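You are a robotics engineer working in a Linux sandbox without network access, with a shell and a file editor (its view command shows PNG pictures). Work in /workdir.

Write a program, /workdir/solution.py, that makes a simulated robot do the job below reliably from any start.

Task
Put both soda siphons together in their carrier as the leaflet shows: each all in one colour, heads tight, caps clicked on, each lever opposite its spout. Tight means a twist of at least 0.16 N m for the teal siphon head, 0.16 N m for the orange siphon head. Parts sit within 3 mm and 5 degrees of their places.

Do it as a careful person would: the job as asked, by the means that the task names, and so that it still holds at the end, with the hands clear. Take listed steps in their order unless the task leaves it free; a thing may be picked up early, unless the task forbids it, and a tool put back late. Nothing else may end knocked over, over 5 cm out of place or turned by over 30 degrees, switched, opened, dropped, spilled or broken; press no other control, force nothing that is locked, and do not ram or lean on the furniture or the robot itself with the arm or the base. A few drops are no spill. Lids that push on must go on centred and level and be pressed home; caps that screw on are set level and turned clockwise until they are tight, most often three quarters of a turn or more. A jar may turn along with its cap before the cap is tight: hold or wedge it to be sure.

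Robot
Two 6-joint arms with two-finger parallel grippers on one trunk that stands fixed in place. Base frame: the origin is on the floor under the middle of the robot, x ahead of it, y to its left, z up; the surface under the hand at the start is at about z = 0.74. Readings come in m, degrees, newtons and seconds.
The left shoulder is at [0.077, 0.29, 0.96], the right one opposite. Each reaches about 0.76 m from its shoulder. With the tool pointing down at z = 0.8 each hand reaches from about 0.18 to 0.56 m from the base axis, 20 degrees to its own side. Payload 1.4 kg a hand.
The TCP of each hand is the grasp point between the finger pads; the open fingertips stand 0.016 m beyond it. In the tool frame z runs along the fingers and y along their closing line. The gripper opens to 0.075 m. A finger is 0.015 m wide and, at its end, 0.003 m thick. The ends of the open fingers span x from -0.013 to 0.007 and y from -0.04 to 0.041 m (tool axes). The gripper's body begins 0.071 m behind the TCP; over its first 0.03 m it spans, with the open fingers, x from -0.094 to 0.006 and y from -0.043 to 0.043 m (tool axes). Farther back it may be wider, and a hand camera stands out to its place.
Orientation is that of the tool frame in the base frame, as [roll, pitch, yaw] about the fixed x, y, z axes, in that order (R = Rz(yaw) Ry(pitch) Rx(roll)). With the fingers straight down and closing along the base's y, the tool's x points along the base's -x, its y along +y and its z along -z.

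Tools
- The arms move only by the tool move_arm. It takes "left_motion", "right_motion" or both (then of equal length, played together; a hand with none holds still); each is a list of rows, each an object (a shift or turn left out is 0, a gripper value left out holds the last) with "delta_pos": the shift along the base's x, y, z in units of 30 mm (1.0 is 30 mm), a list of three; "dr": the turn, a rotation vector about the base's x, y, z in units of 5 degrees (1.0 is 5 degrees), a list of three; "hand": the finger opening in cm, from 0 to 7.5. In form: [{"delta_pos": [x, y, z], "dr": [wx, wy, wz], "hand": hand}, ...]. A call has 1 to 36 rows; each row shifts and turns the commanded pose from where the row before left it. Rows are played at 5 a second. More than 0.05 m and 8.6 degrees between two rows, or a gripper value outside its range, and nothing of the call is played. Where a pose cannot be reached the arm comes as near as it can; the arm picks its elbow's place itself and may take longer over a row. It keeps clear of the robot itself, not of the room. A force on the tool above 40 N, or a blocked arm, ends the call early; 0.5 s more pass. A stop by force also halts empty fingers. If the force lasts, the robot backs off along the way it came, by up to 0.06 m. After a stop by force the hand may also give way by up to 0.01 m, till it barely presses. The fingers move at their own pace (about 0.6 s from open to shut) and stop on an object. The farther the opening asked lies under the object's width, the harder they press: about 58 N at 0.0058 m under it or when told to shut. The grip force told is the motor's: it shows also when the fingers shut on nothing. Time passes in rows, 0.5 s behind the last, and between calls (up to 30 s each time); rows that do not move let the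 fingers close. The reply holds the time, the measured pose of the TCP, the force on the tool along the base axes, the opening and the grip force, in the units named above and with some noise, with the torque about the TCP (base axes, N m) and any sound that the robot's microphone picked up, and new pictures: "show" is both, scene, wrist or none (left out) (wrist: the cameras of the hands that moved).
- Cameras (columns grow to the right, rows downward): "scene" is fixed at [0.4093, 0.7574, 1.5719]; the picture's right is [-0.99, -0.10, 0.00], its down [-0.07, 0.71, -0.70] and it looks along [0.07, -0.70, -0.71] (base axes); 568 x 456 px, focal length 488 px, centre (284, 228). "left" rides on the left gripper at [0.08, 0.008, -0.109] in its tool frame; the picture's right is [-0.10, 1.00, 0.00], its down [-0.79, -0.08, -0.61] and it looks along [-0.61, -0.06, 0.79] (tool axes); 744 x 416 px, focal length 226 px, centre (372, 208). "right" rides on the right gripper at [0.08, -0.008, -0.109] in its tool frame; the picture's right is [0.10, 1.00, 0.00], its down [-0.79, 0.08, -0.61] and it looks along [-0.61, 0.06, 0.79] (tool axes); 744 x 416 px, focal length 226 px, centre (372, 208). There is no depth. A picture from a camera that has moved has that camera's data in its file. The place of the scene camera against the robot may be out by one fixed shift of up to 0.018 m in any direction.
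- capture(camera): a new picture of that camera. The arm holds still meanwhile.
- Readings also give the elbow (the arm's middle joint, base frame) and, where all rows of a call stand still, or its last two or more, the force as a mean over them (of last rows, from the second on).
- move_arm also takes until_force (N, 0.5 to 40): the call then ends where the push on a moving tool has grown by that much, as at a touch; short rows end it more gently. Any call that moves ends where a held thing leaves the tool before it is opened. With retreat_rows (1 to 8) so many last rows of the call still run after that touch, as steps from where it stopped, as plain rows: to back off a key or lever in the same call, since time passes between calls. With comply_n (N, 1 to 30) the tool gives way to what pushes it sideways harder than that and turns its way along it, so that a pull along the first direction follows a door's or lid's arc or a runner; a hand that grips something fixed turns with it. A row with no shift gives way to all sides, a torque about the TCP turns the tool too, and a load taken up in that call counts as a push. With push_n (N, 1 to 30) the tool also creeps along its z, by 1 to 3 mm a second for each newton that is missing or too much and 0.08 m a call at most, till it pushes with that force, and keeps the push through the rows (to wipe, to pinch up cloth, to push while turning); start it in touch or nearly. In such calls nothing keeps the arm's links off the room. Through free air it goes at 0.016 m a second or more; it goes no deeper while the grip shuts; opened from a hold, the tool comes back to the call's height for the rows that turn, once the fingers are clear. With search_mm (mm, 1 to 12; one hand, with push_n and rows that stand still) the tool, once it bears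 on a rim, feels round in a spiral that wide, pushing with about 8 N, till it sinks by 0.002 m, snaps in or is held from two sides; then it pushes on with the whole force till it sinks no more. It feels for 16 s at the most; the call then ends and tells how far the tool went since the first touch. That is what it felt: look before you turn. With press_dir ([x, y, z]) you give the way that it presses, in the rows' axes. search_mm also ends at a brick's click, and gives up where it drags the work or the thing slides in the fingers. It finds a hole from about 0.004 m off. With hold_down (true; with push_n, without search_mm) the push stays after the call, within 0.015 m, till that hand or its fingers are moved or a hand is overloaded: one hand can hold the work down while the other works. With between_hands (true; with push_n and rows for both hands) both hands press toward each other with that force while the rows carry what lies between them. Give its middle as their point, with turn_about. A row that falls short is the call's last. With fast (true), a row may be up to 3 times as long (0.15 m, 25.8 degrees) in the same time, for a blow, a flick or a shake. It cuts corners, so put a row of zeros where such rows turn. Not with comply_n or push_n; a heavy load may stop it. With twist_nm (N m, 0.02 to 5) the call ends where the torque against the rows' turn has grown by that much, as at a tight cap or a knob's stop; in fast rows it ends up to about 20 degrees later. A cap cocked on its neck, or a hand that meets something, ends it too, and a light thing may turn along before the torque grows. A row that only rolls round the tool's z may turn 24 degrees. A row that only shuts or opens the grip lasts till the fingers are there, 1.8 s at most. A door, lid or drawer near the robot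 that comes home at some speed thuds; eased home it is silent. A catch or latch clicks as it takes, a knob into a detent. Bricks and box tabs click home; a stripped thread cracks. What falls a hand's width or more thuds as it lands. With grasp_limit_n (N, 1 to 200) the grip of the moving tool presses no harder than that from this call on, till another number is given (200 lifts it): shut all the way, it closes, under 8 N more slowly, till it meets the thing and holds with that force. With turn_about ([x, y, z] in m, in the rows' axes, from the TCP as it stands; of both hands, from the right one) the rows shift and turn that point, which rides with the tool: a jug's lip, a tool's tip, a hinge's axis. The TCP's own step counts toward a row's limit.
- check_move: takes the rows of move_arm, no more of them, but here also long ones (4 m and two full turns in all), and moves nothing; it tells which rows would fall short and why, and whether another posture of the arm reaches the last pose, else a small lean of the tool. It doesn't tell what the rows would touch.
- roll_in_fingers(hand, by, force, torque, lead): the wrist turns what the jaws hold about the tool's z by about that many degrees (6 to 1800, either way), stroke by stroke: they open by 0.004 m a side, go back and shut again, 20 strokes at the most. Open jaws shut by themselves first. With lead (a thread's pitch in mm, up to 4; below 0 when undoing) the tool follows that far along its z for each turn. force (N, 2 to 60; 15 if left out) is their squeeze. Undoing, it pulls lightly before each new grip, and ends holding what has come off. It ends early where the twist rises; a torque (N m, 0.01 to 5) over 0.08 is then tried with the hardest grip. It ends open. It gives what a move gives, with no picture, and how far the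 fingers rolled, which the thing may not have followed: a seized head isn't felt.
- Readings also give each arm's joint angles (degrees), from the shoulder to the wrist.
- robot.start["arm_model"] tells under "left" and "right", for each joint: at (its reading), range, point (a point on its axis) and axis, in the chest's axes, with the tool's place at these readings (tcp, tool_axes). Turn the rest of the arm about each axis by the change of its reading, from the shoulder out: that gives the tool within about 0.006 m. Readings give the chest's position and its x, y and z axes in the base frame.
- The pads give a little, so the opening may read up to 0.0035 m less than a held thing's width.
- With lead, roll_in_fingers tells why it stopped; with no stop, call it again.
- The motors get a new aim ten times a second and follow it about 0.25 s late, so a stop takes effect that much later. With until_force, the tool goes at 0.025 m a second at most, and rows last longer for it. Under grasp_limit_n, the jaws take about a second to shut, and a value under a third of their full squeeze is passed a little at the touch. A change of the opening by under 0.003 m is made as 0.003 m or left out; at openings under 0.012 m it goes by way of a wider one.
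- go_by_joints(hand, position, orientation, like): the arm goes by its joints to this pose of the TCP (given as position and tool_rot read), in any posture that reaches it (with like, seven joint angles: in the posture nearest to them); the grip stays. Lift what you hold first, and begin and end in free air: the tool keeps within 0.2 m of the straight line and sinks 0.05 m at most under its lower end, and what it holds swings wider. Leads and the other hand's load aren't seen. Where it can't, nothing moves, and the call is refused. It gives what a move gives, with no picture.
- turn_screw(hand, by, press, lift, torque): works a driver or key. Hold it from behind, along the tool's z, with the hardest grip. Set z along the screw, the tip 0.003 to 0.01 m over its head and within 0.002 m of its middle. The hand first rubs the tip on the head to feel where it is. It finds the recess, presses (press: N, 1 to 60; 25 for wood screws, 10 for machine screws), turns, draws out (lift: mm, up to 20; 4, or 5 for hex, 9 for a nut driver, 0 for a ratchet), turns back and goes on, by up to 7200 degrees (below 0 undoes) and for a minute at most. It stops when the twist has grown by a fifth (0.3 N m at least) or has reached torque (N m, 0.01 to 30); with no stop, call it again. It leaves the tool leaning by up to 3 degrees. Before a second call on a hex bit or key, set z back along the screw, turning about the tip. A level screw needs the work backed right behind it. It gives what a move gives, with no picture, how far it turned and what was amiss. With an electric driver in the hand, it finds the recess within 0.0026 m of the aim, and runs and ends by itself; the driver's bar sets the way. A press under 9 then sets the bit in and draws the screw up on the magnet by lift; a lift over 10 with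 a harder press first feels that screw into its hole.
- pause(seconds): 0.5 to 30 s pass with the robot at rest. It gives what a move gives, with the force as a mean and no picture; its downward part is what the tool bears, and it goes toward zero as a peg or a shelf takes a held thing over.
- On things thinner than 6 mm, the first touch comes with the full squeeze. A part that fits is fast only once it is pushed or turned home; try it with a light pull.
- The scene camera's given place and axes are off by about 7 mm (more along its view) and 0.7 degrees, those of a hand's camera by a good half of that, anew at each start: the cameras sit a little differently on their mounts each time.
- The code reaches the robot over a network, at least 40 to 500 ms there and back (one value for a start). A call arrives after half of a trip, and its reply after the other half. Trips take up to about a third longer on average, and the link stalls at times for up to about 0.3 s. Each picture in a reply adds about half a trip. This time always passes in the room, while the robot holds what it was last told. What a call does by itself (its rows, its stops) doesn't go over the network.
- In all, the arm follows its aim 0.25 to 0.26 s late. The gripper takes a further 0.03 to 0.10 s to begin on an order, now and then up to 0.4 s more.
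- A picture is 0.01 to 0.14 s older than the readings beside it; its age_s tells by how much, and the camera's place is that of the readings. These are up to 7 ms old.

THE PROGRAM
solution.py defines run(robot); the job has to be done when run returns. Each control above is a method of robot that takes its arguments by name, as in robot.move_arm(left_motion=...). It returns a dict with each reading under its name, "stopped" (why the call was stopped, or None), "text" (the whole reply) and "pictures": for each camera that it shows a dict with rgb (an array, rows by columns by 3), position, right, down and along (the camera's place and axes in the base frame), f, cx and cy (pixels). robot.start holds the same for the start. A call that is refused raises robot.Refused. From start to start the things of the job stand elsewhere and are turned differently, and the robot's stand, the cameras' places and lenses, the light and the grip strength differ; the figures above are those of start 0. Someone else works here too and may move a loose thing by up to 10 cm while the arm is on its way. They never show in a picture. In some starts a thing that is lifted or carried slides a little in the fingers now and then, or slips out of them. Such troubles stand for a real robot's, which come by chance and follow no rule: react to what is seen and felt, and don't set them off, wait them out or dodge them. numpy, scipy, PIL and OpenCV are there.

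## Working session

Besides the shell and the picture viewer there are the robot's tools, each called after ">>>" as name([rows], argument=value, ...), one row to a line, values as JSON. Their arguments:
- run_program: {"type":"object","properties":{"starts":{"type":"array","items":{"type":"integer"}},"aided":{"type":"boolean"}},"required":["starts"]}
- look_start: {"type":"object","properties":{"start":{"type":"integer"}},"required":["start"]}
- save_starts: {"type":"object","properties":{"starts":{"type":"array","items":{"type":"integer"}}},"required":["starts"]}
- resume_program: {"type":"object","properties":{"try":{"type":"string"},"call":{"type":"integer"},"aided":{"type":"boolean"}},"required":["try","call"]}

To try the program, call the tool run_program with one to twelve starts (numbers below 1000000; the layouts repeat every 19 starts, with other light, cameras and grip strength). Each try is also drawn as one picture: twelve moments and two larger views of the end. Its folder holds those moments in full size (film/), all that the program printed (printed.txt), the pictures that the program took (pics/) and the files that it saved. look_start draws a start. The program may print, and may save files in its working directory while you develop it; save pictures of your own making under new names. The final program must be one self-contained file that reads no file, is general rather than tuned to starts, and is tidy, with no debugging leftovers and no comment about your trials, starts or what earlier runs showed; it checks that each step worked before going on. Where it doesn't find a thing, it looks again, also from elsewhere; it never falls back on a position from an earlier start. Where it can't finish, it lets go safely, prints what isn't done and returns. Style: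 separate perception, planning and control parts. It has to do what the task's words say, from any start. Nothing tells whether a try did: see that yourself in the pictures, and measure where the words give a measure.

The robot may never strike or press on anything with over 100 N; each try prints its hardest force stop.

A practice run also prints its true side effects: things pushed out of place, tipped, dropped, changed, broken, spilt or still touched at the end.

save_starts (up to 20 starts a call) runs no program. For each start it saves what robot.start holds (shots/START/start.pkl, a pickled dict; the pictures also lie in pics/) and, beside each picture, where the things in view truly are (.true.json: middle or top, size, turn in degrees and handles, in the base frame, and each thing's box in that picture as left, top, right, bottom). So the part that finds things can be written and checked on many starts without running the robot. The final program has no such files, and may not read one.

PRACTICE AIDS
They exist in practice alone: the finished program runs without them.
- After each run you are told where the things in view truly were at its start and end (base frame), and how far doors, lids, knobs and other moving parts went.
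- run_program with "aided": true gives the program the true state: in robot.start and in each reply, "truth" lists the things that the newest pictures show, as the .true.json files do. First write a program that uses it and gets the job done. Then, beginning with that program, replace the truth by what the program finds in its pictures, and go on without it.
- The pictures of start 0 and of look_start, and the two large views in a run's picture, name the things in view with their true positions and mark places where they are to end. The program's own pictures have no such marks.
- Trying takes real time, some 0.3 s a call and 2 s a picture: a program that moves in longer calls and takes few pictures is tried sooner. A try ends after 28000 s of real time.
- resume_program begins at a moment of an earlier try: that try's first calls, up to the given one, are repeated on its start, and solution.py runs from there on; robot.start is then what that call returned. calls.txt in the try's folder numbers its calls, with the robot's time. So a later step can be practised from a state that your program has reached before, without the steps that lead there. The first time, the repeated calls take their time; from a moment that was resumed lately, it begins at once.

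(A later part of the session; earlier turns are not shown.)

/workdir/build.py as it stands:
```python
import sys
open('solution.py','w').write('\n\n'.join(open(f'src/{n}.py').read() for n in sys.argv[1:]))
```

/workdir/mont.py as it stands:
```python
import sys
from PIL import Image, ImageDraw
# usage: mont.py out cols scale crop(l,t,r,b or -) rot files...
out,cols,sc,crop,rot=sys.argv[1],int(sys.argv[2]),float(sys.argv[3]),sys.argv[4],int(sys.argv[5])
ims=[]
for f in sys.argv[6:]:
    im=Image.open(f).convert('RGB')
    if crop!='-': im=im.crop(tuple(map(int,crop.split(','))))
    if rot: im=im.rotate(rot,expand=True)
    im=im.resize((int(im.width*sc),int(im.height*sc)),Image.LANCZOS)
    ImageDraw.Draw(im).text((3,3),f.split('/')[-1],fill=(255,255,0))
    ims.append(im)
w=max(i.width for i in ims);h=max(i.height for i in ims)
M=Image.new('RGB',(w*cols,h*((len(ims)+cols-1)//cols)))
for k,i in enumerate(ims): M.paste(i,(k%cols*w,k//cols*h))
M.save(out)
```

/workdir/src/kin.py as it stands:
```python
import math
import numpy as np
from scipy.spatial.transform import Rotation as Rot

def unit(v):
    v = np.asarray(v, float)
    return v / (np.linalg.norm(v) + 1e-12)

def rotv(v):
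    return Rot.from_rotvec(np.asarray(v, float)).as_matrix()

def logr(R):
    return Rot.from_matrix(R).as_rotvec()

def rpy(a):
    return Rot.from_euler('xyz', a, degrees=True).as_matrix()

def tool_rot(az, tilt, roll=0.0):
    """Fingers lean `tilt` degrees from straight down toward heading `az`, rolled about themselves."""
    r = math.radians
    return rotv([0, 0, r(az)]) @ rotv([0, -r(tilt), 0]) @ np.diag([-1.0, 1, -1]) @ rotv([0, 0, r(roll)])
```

View /workdir/v/a.png

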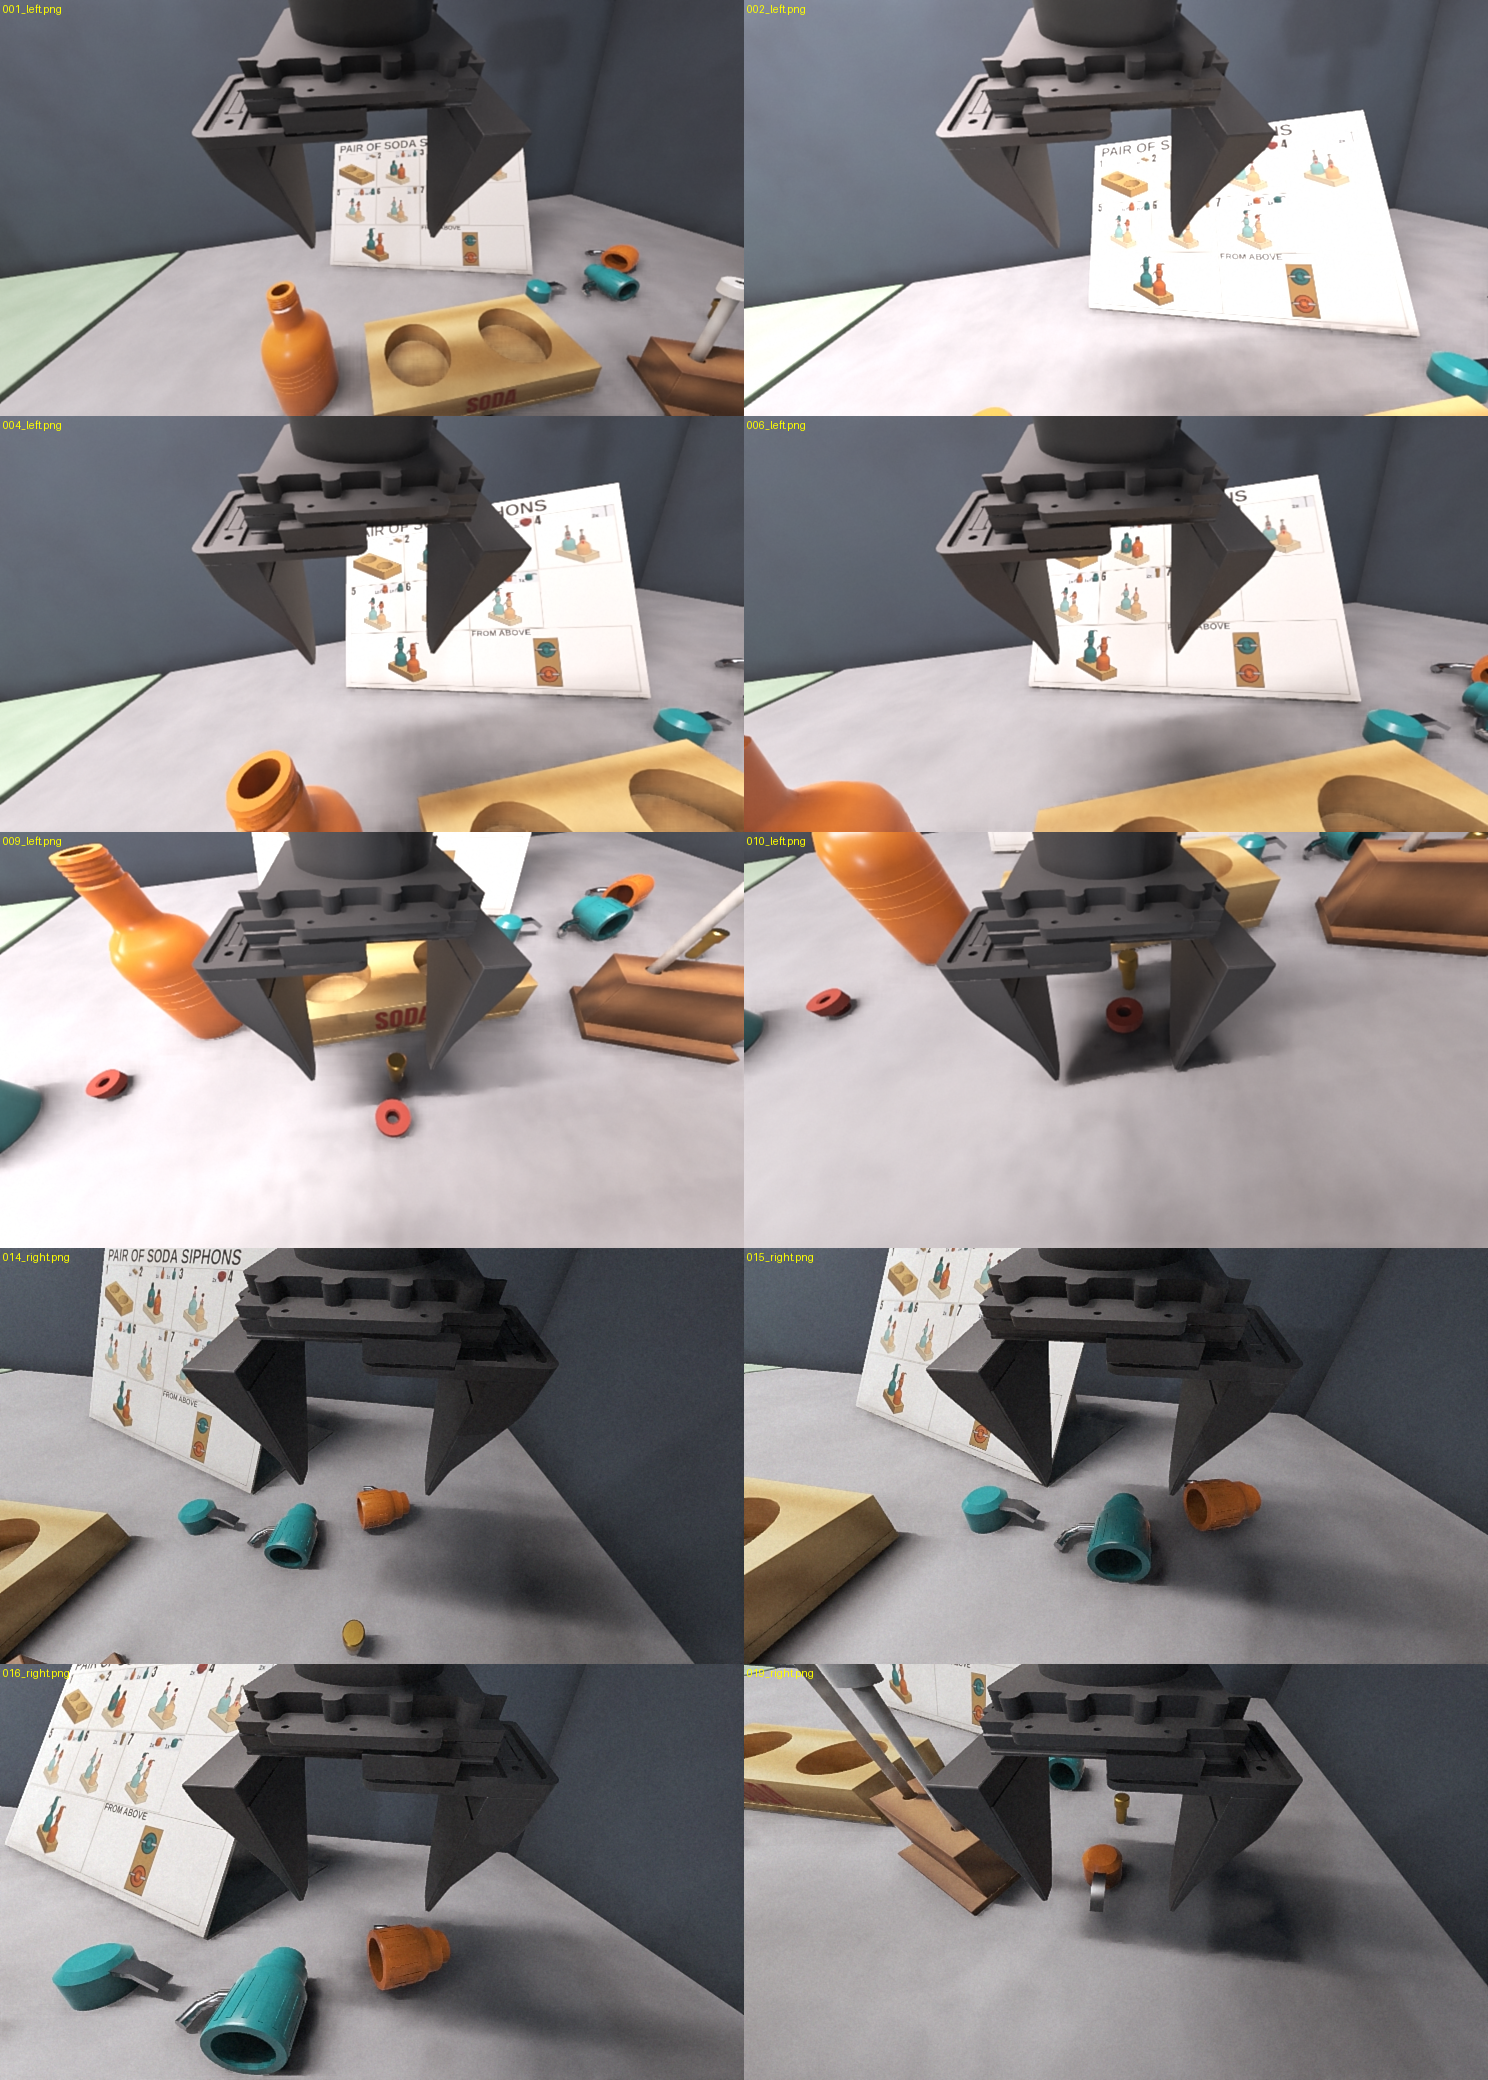

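```bash
cd /workdir; cat > src/x1.py <<'E'
import pickle
LOG = []
class H:
    def __init__(s, robot):
        s.r = robot; s.last = robot.start
        s.cmd = {h: s.pose(h) for h in ('left', 'right')}
    def pose(s, h):
        return np.array(s.last[h + '_position']), rpy(s.last[h + '_tool_rot'])
    def rec(s, tag, out):
        s.last = out
        LOG.append((tag, out))
        return out
    def go(s, h, p, R, show=None, hand=None, **k):
        p0, R0 = s.cmd[h]
        d = np.array(p) - p0; w = logr(R @ R0.T)
        n = max(2, int(math.ceil(max(np.linalg.norm(d) / 0.035, np.degrees(np.linalg.norm(w)) / 7))))
        rows = [dict(delta_pos=list(d / n / 0.03), dr=list(np.degrees(w) / n / 5)) for _ in range(n)] + [{}]
        if hand is not None: rows[0]['hand'] = hand
        if show: k['show'] = show
        out = s.rec('go', s.r.move_arm(**{h + '_motion': rows}, **k))
        s.cmd[h] = (np.array(p), R)
        p1, R1 = s.pose(h)
        print('go', h, np.round(p, 4), 'err', np.round((p1 - p) * 1000, 1), np.round(np.degrees(logr(R1 @ R.T)), 1), out['stopped'], out[h + '_joint angles'], out[h+'_wrist_force'])
        extra = [l for l in out['text'].split('\n') if not l.startswith(('left', 'right', 'chest', 'clock'))]
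        if extra: print('   ', extra)
        return out
    def cap(s, c):
        out = s.r.capture(camera=c)
        LOG.append(('cap', out))
        return out
E
cat > src/x2.py <<'E'
def run(robot):
    h = H(robot)
    o = h.go('left', [0.50, 0.12, 1.0], tool_rot(0, 35))
    o = h.go('left', [0.66, 0.12, 1.02], tool_rot(-15, 70), show='wrist')
    o = h.go('left', [0.72, 0.12, 1.02], tool_rot(-15, 70), show='wrist')
    o = h.go('left', [0.72, 0.04, 1.02], tool_rot(-20, 75), show='wrist')
    o = h.go('left', [0.72, 0.04, 0.95], tool_rot(-20, 65), show='wrist')
    o = h.go('left', [0.72, 0.12, 0.95], tool_rot(-15, 65), show='wrist')
    o = h.go('left', [0.70, 0.10, 0.88], tool_rot(-15, 50), show='wrist')
    o = h.go('left', [0.69, 0.02, 0.88], tool_rot(-20, 50), show='wrist')
    pickle.dump(LOG, open('log.pkl', 'wb'))
E
python3 build.py kin x1 x2
```

```text
(no output)
```

>>> run_program(starts=[17], aided=true)

```text
start 17: the program ran to its end; ended at 15 s after 8 calls; force stops 0; side effects: none; picture: runs/003_start17/film.png
truly, at the start (base frame, m): teal siphon bottle middle [0.523, 0.207, 0.817], turned -140.0 degrees; rubber neck seal middle [0.308, 0.176, 0.747], turned 151.0 degrees; dip tube middle [0.385, -0.288, 0.819], turned -97.0 degrees; brass valve pin middle [0.385, 0.025, 0.756], turned -74.0 degrees; orange siphon bottle middle [0.397, 0.159, 0.817], turned 0.0 degrees; rubber neck seal middle [0.377, -0.122, 0.747], turned 118.0 degrees; dip tube middle [0.378, -0.351, 0.819], turned -97.0 degrees; brass valve pin middle [0.259, -0.183, 0.756], turned -52.0 degrees; teal siphon head middle [0.354, -0.191, 0.756], turned 101.0 degrees; teal lever cap middle [0.537, -0.351, 0.754], turned -60.0 degrees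; orange siphon head middle [0.254, -0.459, 0.756], turned 158.0 degrees; orange lever cap middle [0.456, -0.48, 0.754], turned -127.0 degrees; tube stand middle [0.381, -0.32, 0.769], turned -97.0 degrees; siphon carrier middle [0.5, -0.08, 0.762], turned -90.0 degrees
truly, at the end (base frame, m): teal siphon bottle middle [0.523, 0.207, 0.817], turned -140.0 degrees; rubber neck seal middle [0.308, 0.176, 0.747], turned 151.0 degrees; dip tube middle [0.385, -0.288, 0.819], turned -97.0 degrees; brass valve pin middle [0.385, 0.025, 0.756], turned -74.0 degrees; orange siphon bottle middle [0.397, 0.159, 0.817], turned 0.0 degrees; rubber neck seal middle [0.377, -0.122, 0.747], turned 118.0 degrees; dip tube middle [0.378, -0.351, 0.819], turned -97.0 degrees; brass valve pin middle [0.259, -0.183, 0.756], turned -52.0 degrees; teal siphon head middle [0.354, -0.191, 0.756], turned 101.0 degrees; teal lever cap middle [0.537, -0.351, 0.754], turned -60.0 degrees; orange siphon head middle [0.254, -0.459, 0.756], turned 158.0 degrees; orange lever cap middle [0.456, -0.48, 0.754], turned -127.0 degrees; soda siphon leaflet middle [0.755, 0.05, 0.873], turned -83.0 degrees; siphon carrier middle [0.5, -0.08, 0.762], turned -90.0 degrees; tube stand middle [0.381, -0.32, 0.769], turned -97.0 degrees
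go left [0.5  0.12 1.  ] err [-7.4  0.8  0.8] [-0.7  1.1 -0.1] None [25.2, 23.7, 0.0, 74.4, 50.3, 103.3, 21.7] [-6.3, 2.1, -2.0]
go left [0.66 0.12 1.02] err [-4.6  0.6  2.5] [-0.2  0.8  0.9] None [17.4, 32.7, 0.0, 78.6, -0.6, 93.0, 1.5] [-3.1, 0.9, 1.3]
go left [0.72 0.12 1.02] err [-0.7 -1.1  9.6] [-0.8 -1.2  0.7] None [15.6, 48.7, 0.0, 52.0, 8.0, 91.0, 0.8] [-12.2, 4.2, -2.4]
go left [0.72 0.04 1.02] err [-5.1 -0.5  3.2] [-0.2  1.  -0.4] None [22.0, 54.2, 0.0, 45.8, 6.0, 91.4, 0.9] [-12.7, 4.3, -2.9]
go left [0.72 0.04 0.95] err [-1.1 -1.6 10.5] [-0.6 -1.  -0.2] None [21.9, 63.1, 0.0, 36.6, 14.2, 91.5, 0.9] [-13.4, 5.0, -2.3]
go left [0.72 0.12 0.95] err [  2.5  -2.1 -12.2] [-0.4  1.  -0.3] None [15.3, 56.1, 0.0, 53.3, 6.4, 89.8, 0.6] [9.1, -2.5, 0.3]
go left [0.7  0.1  0.88] err [ 9.4  0.3 26.9] [-0.8 -3.7 -0.2] None [17.5, 65.2, 0.0, 35.5, 25.5, 92.1, 1.2] [-13.8, 4.7, 0.3]
go left [0.69 0.02 0.88] err [ 1.6 22.4 10.2] [-0.2 -1.2  0.7] None [22.7, 74.3, 0.0, 19.5, 35.0, 92.8, 2.0] [-6.2, 2.2, 2.3]
```

```bash
cd /workdir; P=runs/003_start17/pics; ls $P/*left.png; python3 mont.py v/a.png 2 1 - 180 $P/00[2-7]_left.png
```

```text
runs/003_start17/pics/000_left.png
runs/003_start17/pics/002_left.png
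runs/003_start17/pics/003_left.png
runs/003_start17/pics/005_left.png
runs/003_start17/pics/006_left.png
runs/003_start17/pics/007_left.png
runs/003_start17/pics/009_left.png
runs/003_start17/pics/010_left.png
```

View /workdir/v/a.png

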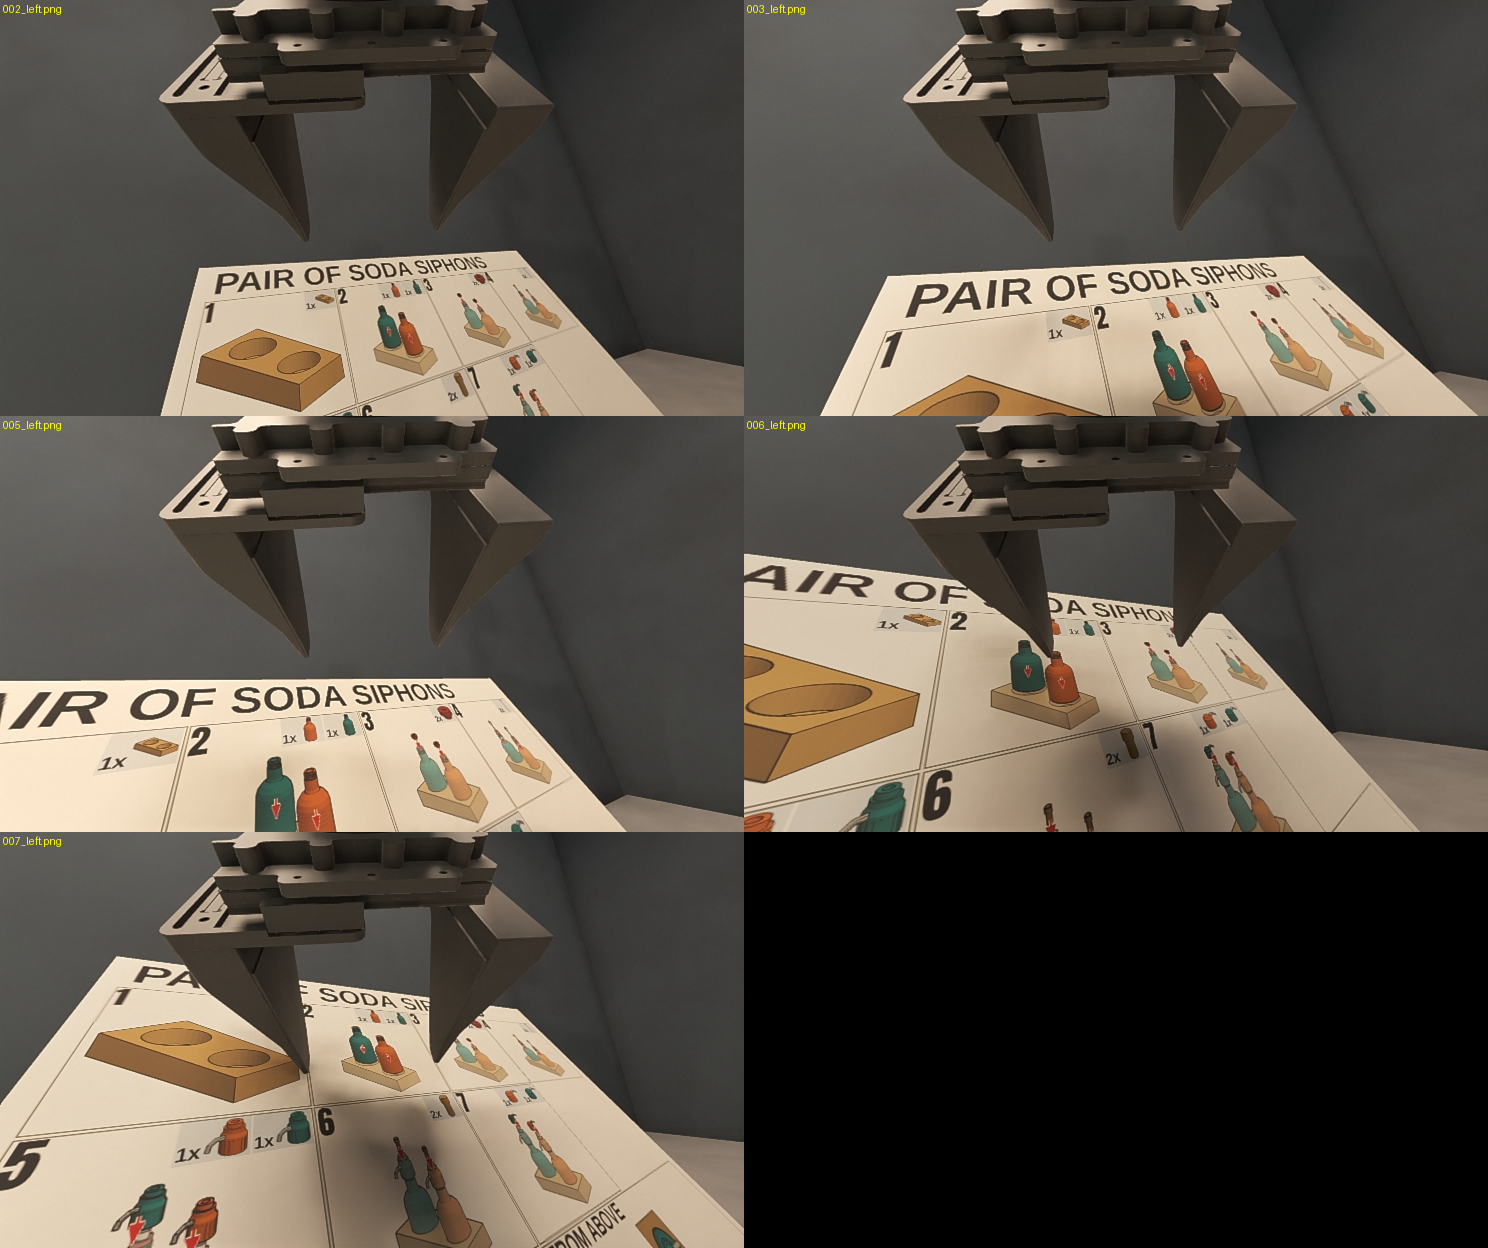

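```bash
cd /workdir; P=runs/003_start17/pics; python3 mont.py v/a.png 1 2 0,0,744,300 180 $P/009_left.png $P/010_left.png
```

```text
(no output)
```

View /workdir/v/a.png

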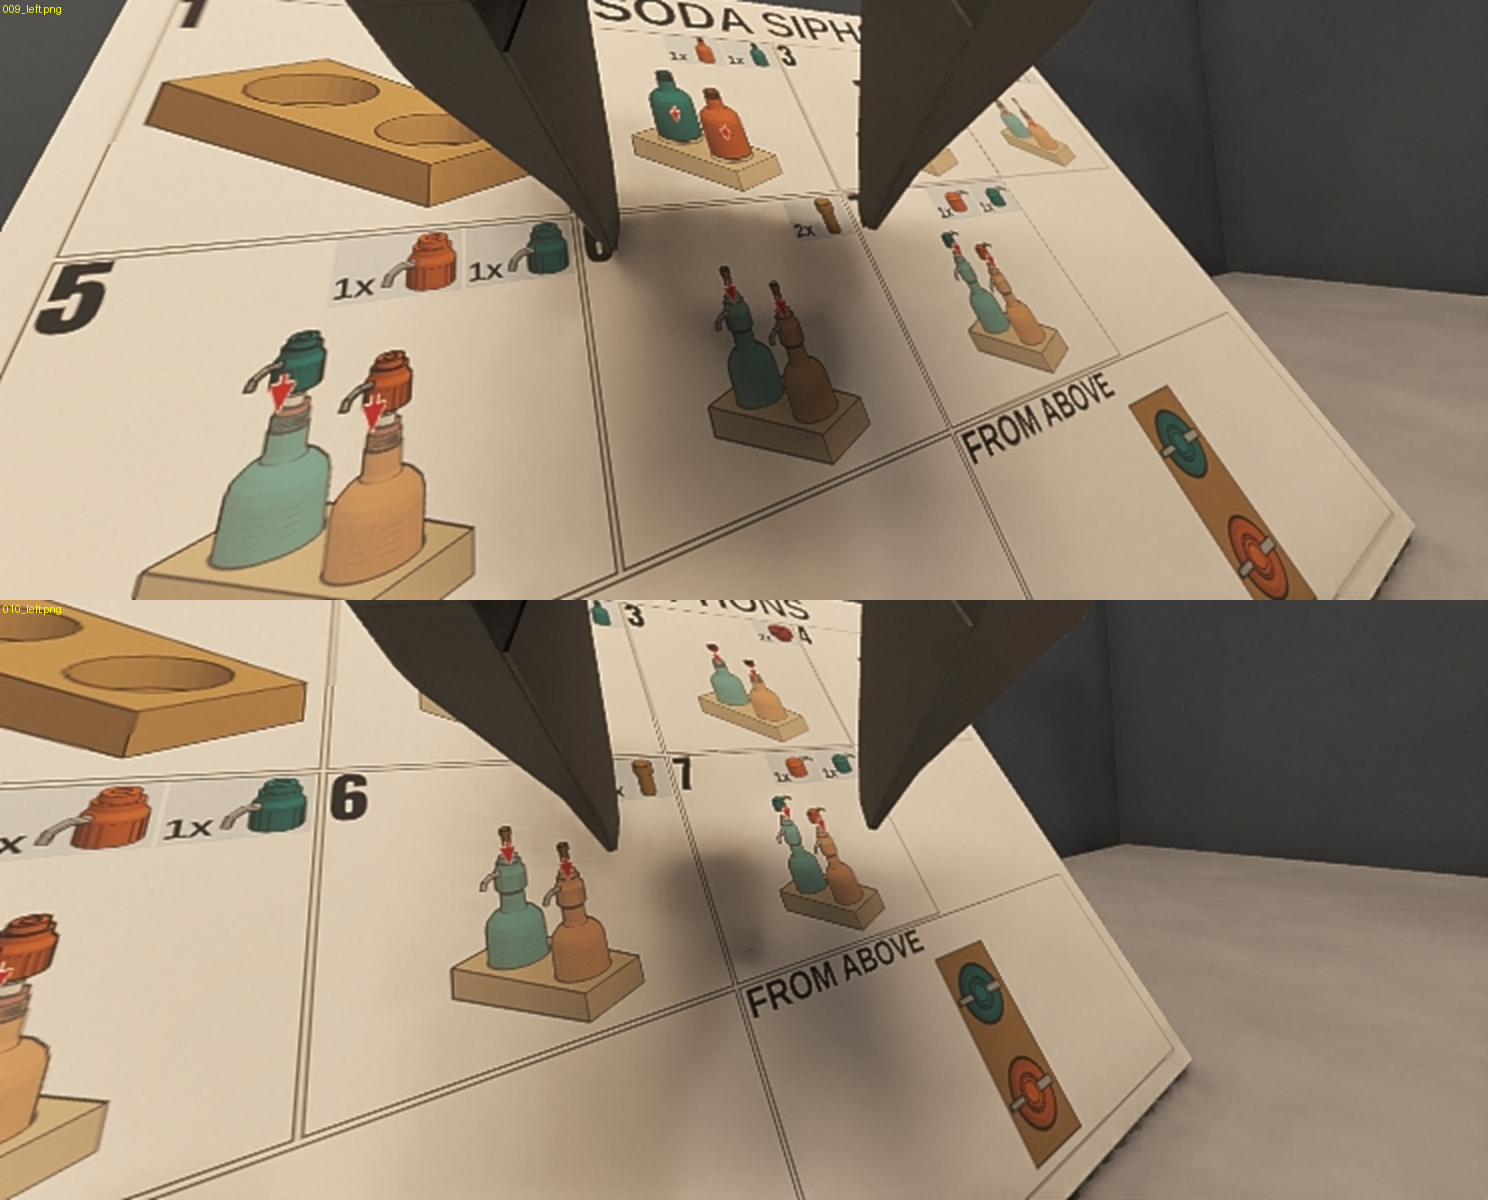

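```bash
cd /workdir; cat > a1.py <<'E'
import pickle,numpy as np,sys
sys.path.insert(0,'src')
from kin import *
np.set_printoptions(precision=5,suppress=True,linewidth=150)
for side in ['left','right']:
    A=[]
    for i in range(19):
        d=pickle.load(open(f'shots/{i}/start.pkl','rb'))
        m=d['arm_model'][side]
        idx=[0,1,3,4,5,6]
        at=np.radians(m['at'])[idx]; P=np.array(m['point'])[idx]; ax=np.array(m['axis'])[idx]
        ref=np.radians([0,0,90,90,90,0])
        T=np.eye(4); Ps=[];Ax=[]
        for k in range(6):
            Ps.append(T[:3,:3]@P[k]+T[:3,3]); Ax.append(T[:3,:3]@ax[k])
            R=rotv(unit(ax[k])*(ref[k]-at[k])); M=np.eye(4); M[:3,:3]=R; M[:3,3]=P[k]-R@P[k]
            T=T@M
        A.append(np.vstack([Ps,Ax,T[:3,:3]@m['tcp']+T[:3,3],(T[:3,:3]@np.array(m['tool_axes']).T).T]))
    A=np.array(A); print(side);print(np.hstack([A.mean(0),A.std(0)]))
for i in range(19):
    d=pickle.load(open(f'shots/{i}/start.pkl','rb'))
    s=''
    for side in ['left','right']:
        p=np.array(d[side+'_position']);R=rpy(d[side+'_tool_rot']);c=d['pictures'][side]
        s+=str(np.round(R.T@(c['position']-p),4))+str(np.round(R.T@c['along'],3))+str(np.round(R.T@c['right'],2))
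    print(i,s)
E
python3 a1.py
```

```text
left
[[ 0.06     0.3     -0.0409   0.       0.       0.     ]
 [ 0.08     0.29997 -0.       0.00003  0.00002  0.     ]
 [ 0.08001  0.29998  0.264    0.00003  0.00003  0.00003]
 [ 0.325    0.29997  0.32399  0.00005  0.00003  0.00004]
 [ 0.36449  0.29999  0.25     0.00004  0.00003  0.00003]
 [ 0.325    0.3      0.2147   0.00003  0.00003  0.00004]
 [ 0.       0.      -1.       0.       0.       0.     ]
 [-0.       1.00001  0.       0.00006  0.00003  0.     ]
 [-0.       1.00001 -0.       0.00006  0.00003  0.     ]
 [-0.       1.00001 -0.       0.00006  0.00003  0.     ]
 [ 1.00001 -0.      -0.00003  0.00003  0.00006  0.00007]
 [ 0.00004  0.00001  1.       0.00007  0.00006  0.00003]
 [ 0.28098  0.30001  0.08369  0.00004  0.00004  0.00002]
 [-0.99999  0.00002  0.00003  0.00003  0.0001   0.00006]
 [ 0.       0.99999 -0.00002  0.00009  0.00003  0.00005]
 [-0.00004 -0.00001 -1.       0.00007  0.00006  0.00003]]
right
[[ 0.06    -0.3     -0.0409   0.       0.       0.     ]
 [ 0.07999 -0.29998 -0.       0.00003  0.00002  0.     ]
 [ 0.08    -0.29997  0.26401  0.00003  0.00003  0.00003]
 [ 0.32499 -0.29998  0.32399  0.00003  0.00002  0.00003]
 [ 0.36449 -0.29999  0.25     0.00004  0.00003  0.00004]
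 [ 0.32502 -0.29999  0.21471  0.00003  0.00002  0.00004]
 [ 0.       0.       1.       0.       0.       0.     ]
 [-0.00003  1.00001  0.       0.00006  0.00003  0.     ]
 [-0.00003  1.00001  0.       0.00006  0.00003  0.     ]
 [-0.00003  1.00001  0.       0.00006  0.00003  0.     ]
 [-1.00001 -0.00002  0.       0.00003  0.00006  0.00009]
 [ 0.00001  0.00003 -1.       0.00008  0.00006  0.00004]
 [ 0.281   -0.29999  0.0837   0.00003  0.00003  0.00003]
 [-1.      -0.00001  0.00001  0.00003  0.00007  0.00009]
 [ 0.00002  1.00001  0.00004  0.00007  0.00003  0.00006]
 [ 0.00001  0.00003 -1.       0.00008  0.00006  0.00004]]
0 [ 0.0806  0.0074 -0.1092][-0.609 -0.059  0.791][-0.1  1.  -0. ][ 0.079  -0.0085 -0.1091][-0.609  0.061  0.791][ 0.1  1.  -0. ]
1 [ 0.0803  0.0075 -0.1095][-0.609 -0.06   0.791][-0.1  1.   0. ][ 0.0791 -0.0087 -0.1092][-0.608  0.059  0.792][0.1 1.  0. ]
2 [ 0.0801  0.0082 -0.1094][-0.609 -0.06   0.791][-0.1  1.  -0. ][ 0.0813 -0.0065 -0.1092][-0.609  0.059  0.791][ 0.1  1.  -0. ]
3 [ 0.0805  0.0079 -0.1094][-0.609 -0.058  0.791][-0.1  1.  -0. ][ 0.0808 -0.0089 -0.1092][-0.61   0.061  0.79 ][ 0.1  1.  -0. ]
4 [ 0.0802  0.0082 -0.1096][-0.61  -0.061  0.79 ][-0.1  1.   0. ][ 0.0817 -0.0081 -0.1093][-0.61   0.059  0.79 ][0.1 1.  0. ]
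5 [ 0.08    0.008  -0.1096][-0.609 -0.059  0.791][-0.1  1.  -0. ][ 0.081  -0.0073 -0.1092][-0.609  0.06   0.791][ 0.1  1.  -0. ]
6 [ 0.08    0.0076 -0.1093][-0.609 -0.059  0.791][-0.1  1.  -0. ][ 0.0796 -0.0068 -0.1094][-0.609  0.06   0.791][0.1 1.  0. ]
7 [ 0.0805  0.0082 -0.1094][-0.61  -0.061  0.79 ][-0.1  1.   0. ][ 0.0812 -0.0089 -0.1094][-0.61  0.06  0.79][0.1 1.  0. ]
8 [ 0.0801  0.0082 -0.1095][-0.609 -0.061  0.791][-0.1  1.   0. ][ 0.081  -0.0073 -0.1092][-0.608  0.059  0.792][0.1 1.  0. ]
9 [ 0.0783  0.008  -0.1081][-0.609 -0.059  0.791][-0.1  1.  -0. ][ 0.0807 -0.0068 -0.1093][-0.61  0.06  0.79][ 0.1  1.  -0. ]
10 [ 0.0796  0.0081 -0.1094][-0.609 -0.059  0.791][-0.1  1.  -0. ][ 0.0802 -0.0066 -0.1094][-0.608  0.061  0.791][ 0.1  1.  -0. ]
11 [ 0.0805  0.0077 -0.1096][-0.609 -0.059  0.791][-0.1  1.  -0. ][ 0.0801 -0.0095 -0.1092][-0.609  0.06   0.791][0.1 1.  0. ]
12 [ 0.0802  0.0078 -0.1096][-0.607 -0.062  0.792][-0.1  1.   0. ][ 0.0799 -0.0093 -0.1092][-0.608  0.059  0.791][0.1 1.  0. ]
13 [ 0.08    0.0081 -0.1095][-0.609 -0.06   0.791][-0.1  1.   0. ][ 0.0821 -0.007  -0.1084][-0.61   0.06   0.791][ 0.1  1.  -0. ]
14 [ 0.0803  0.0075 -0.1095][-0.609 -0.06   0.791][-0.1  1.   0. ][ 0.0785 -0.0082 -0.1093][-0.609  0.058  0.791][0.1 1.  0. ]
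15 [ 0.0808  0.0079 -0.1096][-0.609 -0.059  0.791][-0.1  1.   0. ][ 0.0813 -0.0096 -0.1089][-0.61  0.06  0.79][0.1 1.  0. ]
16 [ 0.0806  0.0077 -0.1096][-0.611 -0.059  0.789][-0.1  1.   0. ][ 0.0804 -0.0093 -0.1091][-0.611  0.059  0.79 ][0.1 1.  0. ]
17 [ 0.0798  0.0076 -0.1096][-0.608 -0.06   0.791][-0.1  1.  -0. ][ 0.0797 -0.0067 -0.1094][-0.609  0.06   0.791][0.1 1.  0. ]
18 [ 0.0802  0.0079 -0.1093][-0.61  -0.061  0.79 ][-0.1  1.   0. ][ 0.0808 -0.0068 -0.1093][-0.61   0.058  0.79 ][0.1 1.  0. ]
```

```bash
cd /workdir; cat >> src/kin.py <<'E'

def rx(a):
    c, s = math.cos(a), math.sin(a)
    return np.array([[1, 0, 0], [0, c, -s], [0, s, c]])

def ry(a):
    c, s = math.cos(a), math.sin(a)
    return np.array([[c, 0, s], [0, 1, 0], [-s, 0, c]])

def rz(a):
    c, s = math.cos(a), math.sin(a)
    return np.array([[c, -s, 0], [s, c, 0], [0, 0, 1]])

def wrap(a):
    return (a + math.pi) % (2 * math.pi) - math.pi

DEG = math.pi / 180
BASE = {'left': np.array([0.06, 0.3, 0.96]), 'right': np.array([0.06, -0.3, 0.96])}
FLIP = np.diag([-1.0, 1, -1])
WRIST_TO_TCP = np.array([0.044, 0, 0.1663])
FORE, FORE_ANG = math.hypot(0.245, 0.06), math.atan2(0.245, 0.06)
Q_LO = np.array([-140, -88, 14, -88, -88, -118]) * DEG
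Q_HI = np.array([140, 118, 175, 88, 88, 118]) * DEG

def joints_of(side, reading):
    a = np.array(reading, float)[[0, 1, 3, 4, 5, 6]] - [0, 0, 0, 0, 90, 0]
    return a * DEG * ([-1, 1, 1, 1, 1, 1] if side == 'left' else [1, 1, 1, 1, -1, -1])

def chain(side, q):
    """Joint origins, joint axes, TCP and tool rotation."""
    Z = rz(q[0])
    p1 = BASE[side] + Z @ [0.02, 0, 0]
    p2 = p1 + Z @ ry(q[1]) @ [0, 0, 0.264]
    p3 = p2 + Z @ ry(q[1] + q[2] - math.pi / 2) @ [0.245, 0, 0.06]
    A = Z @ ry(q[1] + q[2] + q[3] - math.pi)
    w = p3 - 0.074 * A[:, 2]
    B = A @ rx(q[4])
    R = B @ rz(q[5]) @ FLIP
    return (np.array([BASE[side], p1, p2, p3, w, w]),
            np.array([[0, 0, 1], Z[:, 1], Z[:, 1], Z[:, 1], A[:, 0], B[:, 2]]), w + R @ WRIST_TO_TCP, R)

def fk(side, q):
    return chain(side, q)[2:]

def jacobian(side, q):
    o, a, p, _ = chain(side, q)
    return np.vstack([np.cross(a, p - o).T, a.T])

def ik(side, p, R):
    w = p - R @ WRIST_TO_TCP - BASE[side]
    yaw = math.atan2(w[1], w[0])
    M = rz(-yaw) @ R @ FLIP
    wy = -math.asin(min(1, max(-1, M[1, 2])))
    pitch = math.atan2(M[0, 2], M[2, 2])
    roll = math.atan2(M[1, 0], M[1, 1])
    r = math.hypot(w[0], w[1]) - 0.02 + 0.074 * math.sin(pitch)
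    h = w[2] + 0.074 * math.cos(pitch)
    c = (r * r + h * h - 0.264 ** 2 - FORE ** 2) / (2 * 0.264 * FORE)
    if abs(c) > 1:
        return None
    bend = math.acos(c)
    q1 = math.atan2(r, h) - math.atan2(FORE * math.sin(bend), 0.264 + FORE * c)
    q2 = bend + math.pi / 2 - FORE_ANG
    return np.array([yaw, q1, q2, wrap(pitch + math.pi - q1 - q2), wy, roll])

def slack(q):
    """Degrees left to the nearest joint limit."""
    return -99.0 if q is None else float(min((q - Q_LO).min(), (Q_HI - q).min()) / DEG)
E
cat > src/x3.py <<'E'
CAM = {'left': np.array([0.08, 0.008, -0.109]), 'right': np.array([0.08, -0.008, -0.109])}
def goq(h, side, q1, show=None, extra=1, hand=None):
    p0, R0 = h.cmd[side]
    q0 = ik(side, p0, R0)
    n = 1
    while True:
        P = [fk(side, q0 + (q1 - q0) * k / n) for k in range(n + 1)]
        rows = [dict(delta_pos=list((b[0] - a[0]) / 0.03), dr=list(logr(b[1] @ a[1].T) / DEG / 5)) for a, b in zip(P, P[1:])]
        if all(np.linalg.norm(r['delta_pos']) < 1.5 and np.linalg.norm(r['dr']) < 1.65 for r in rows): break
        n += 1
    k = {'show': show} if show else {}
    if hand is not None: rows[0]['hand'] = hand
    out = h.r.move_arm(**{side + '_motion': rows + [{}] * extra}, **k)
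    h.last = out; LOG.append((('goq', side, q1), out))
    h.cmd[side] = fk(side, q1)
    qm = joints_of(side, out[side + '_joint angles'])
    extra = [l for l in out['text'].split('\n') if not l.startswith(('left', 'right', 'chest', 'clock'))]
    print(side[0], np.round(q1 / DEG, 1), 'err', np.round((qm - q1) / DEG, 1), out['stopped'] or '', extra or '')
    return out

def safe(side, q):
    o, a, p, R = chain(side, q)
    pts = [p + R @ v for v in ([0, 0, 0.016], [0.1, 0, -0.109], [-0.094, 0.05, -0.07], [-0.094, -0.05, -0.07], [0, .05, -.07], [0, -.05, -.07])]
    return all(x[2] > 0.93 and x[0] < 0.66 and x[0] > 0.2 for x in pts) and o[4][2] > 0.97 and o[3][2] > 0.97

def run(robot):
    h = H(robot)
    rng = np.random.default_rng(1)
    for side, sg in (('left', 1), ('right', -1)):
        k = 0
        if side == 'left':
            goq(h, 'right', np.array([-50, -10, 105, 70, 0, 0]) * DEG)
        else:
            goq(h, 'left', np.array([50, -10, 105, 70, 0, 0]) * DEG)
            goq(h, 'right', np.array([0, 0, 95, 70, 0, 0]) * DEG)
        while k < 22:
            p = np.array([rng.uniform(0.3, 0.62), sg * rng.uniform(-0.12, 0.4), rng.uniform(0.94, 1.06)])
            R = tool_rot(rng.uniform(-80, 80), rng.uniform(-25, 80), rng.uniform(-100, 100) * rng.integers(2))
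            q = ik(side, p, R)
            if slack(q) < 8: continue
            q0 = ik(side, *h.cmd[side])
            if abs(q - q0).max() > 100 * DEG: continue
            if not all(safe(side, q0 + (q - q0) * t) for t in np.linspace(0.1, 1, 10)): continue
            c = p + R @ CAM[side]; al = R @ [-0.609, 0, 0.791]; dn = R @ [-0.79, 0, -0.61]; rt = R[:, 1]
            ok = True
            for t in ([0.5, 0.14, 0.76], [0.6, -0.1, 0.76], [0.5, -0.1, 0.76], [0.6, 0.14, 0.76]):
                d = np.array(t) - c
                z = d @ al
                if z < 0.05 or abs(d @ rt / z) > 1.5 or not -0.88 < d @ dn / z < 0.1: ok = False
            if not ok: continue
            goq(h, side, q, 'wrist', extra=3); k += 1
    for tag, o in LOG: o.pop('text', None)
    pickle.dump(LOG, open('log.pkl', 'wb'))
E
python3 build.py kin x1 x3; cat > a2.py <<'E'
import pickle,numpy as np,sys
sys.path.insert(0,'src')
from kin import *
np.set_printoptions(precision=2,suppress=True,linewidth=150)
L=pickle.load(open('runs/002_start0/log.pkl','rb'))
for tag,o in L[:12]:
    if tag=='cap': continue
    side='left'
    q=joints_of(side,o[side+'_joint angles']); p,R=fk(side,q)
    pm=np.array(o[side+'_position']);Rm=rpy(o[side+'_tool_rot'])
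    s=''
    if side in o['pictures']:
        c=o['pictures'][side]; s=str(Rm.T@(c['position']-pm)*1000)+str(Rm.T@c['along']*100)
    print((p-pm)*1000,logr(R@Rm.T)/DEG,(ik(side,pm,Rm)-q)/DEG,s)
E
python3 a2.py
```

```text
[-0.15  0.33  0.3 ] [-0.    0.03  0.13] [-0.02  0.02  0.06 -0.12 -0.05 -0.11] [  80.25    7.09 -109.75][-60.85  -5.83  79.14]
[-0.01 -0.09 -0.37] [-0.02  0.02 -0.02] [ 0.    0.11 -0.29  0.17  0.03 -0.  ] [  80.52    7.62 -109.28][-60.84  -5.84  79.14]
[ 0.16 -0.58 -0.43] [-0.04  0.02 -0.11] [ 0.03 -0.25  0.39 -0.14  0.08  0.04] [  80.25    7.54 -109.19][-60.87  -6.    79.12]
[-0.11  0.25  0.05] [-0.02 -0.01  0.02] [-0.03  0.57 -1.14  0.58  0.02 -0.  ] [  80.46    7.38 -109.66][-60.86  -5.92  79.12]
[-0.42 -0.1  -0.4 ] [ 0.03  0.03 -0.04] [ 0.03  0.15 -0.36  0.19 -0.    0.02] [  80.58    7.47 -109.02][-60.91  -5.93  79.09]
[-0.09 -0.11 -0.08] [ 0.    0.1  -0.01] [ 0.   -0.17  0.29 -0.21  0.05 -0.  ] 
[0.01 0.21 0.11] [-0.01 -0.02  0.01] [-0.02  0.08 -0.11  0.06 -0.    0.01] [  80.79    7.56 -109.2 ][-60.94  -5.93  79.07]
[-0.23 -0.16  0.21] [-0.02 -0.    0.06] [ 0.02  0.06 -0.06  0.02  0.02 -0.08] [  80.48    7.2  -109.34][-60.91  -5.87  79.09]
[ 0.03  0.06 -0.07] [-0.04 -0.01  0.03] [-0.03  0.03 -0.04  0.05  0.03  0.  ] 
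[-0.07 -0.03 -0.09] [-0.08 -0.02  0.01] [-0.03  0.06 -0.08  0.07  0.07  0.02] 
[ 0.29 -0.15  0.2 ] [-0.12 -0.02  0.01] [-0.05 -0.03  0.07  0.01  0.11  0.03] 
```

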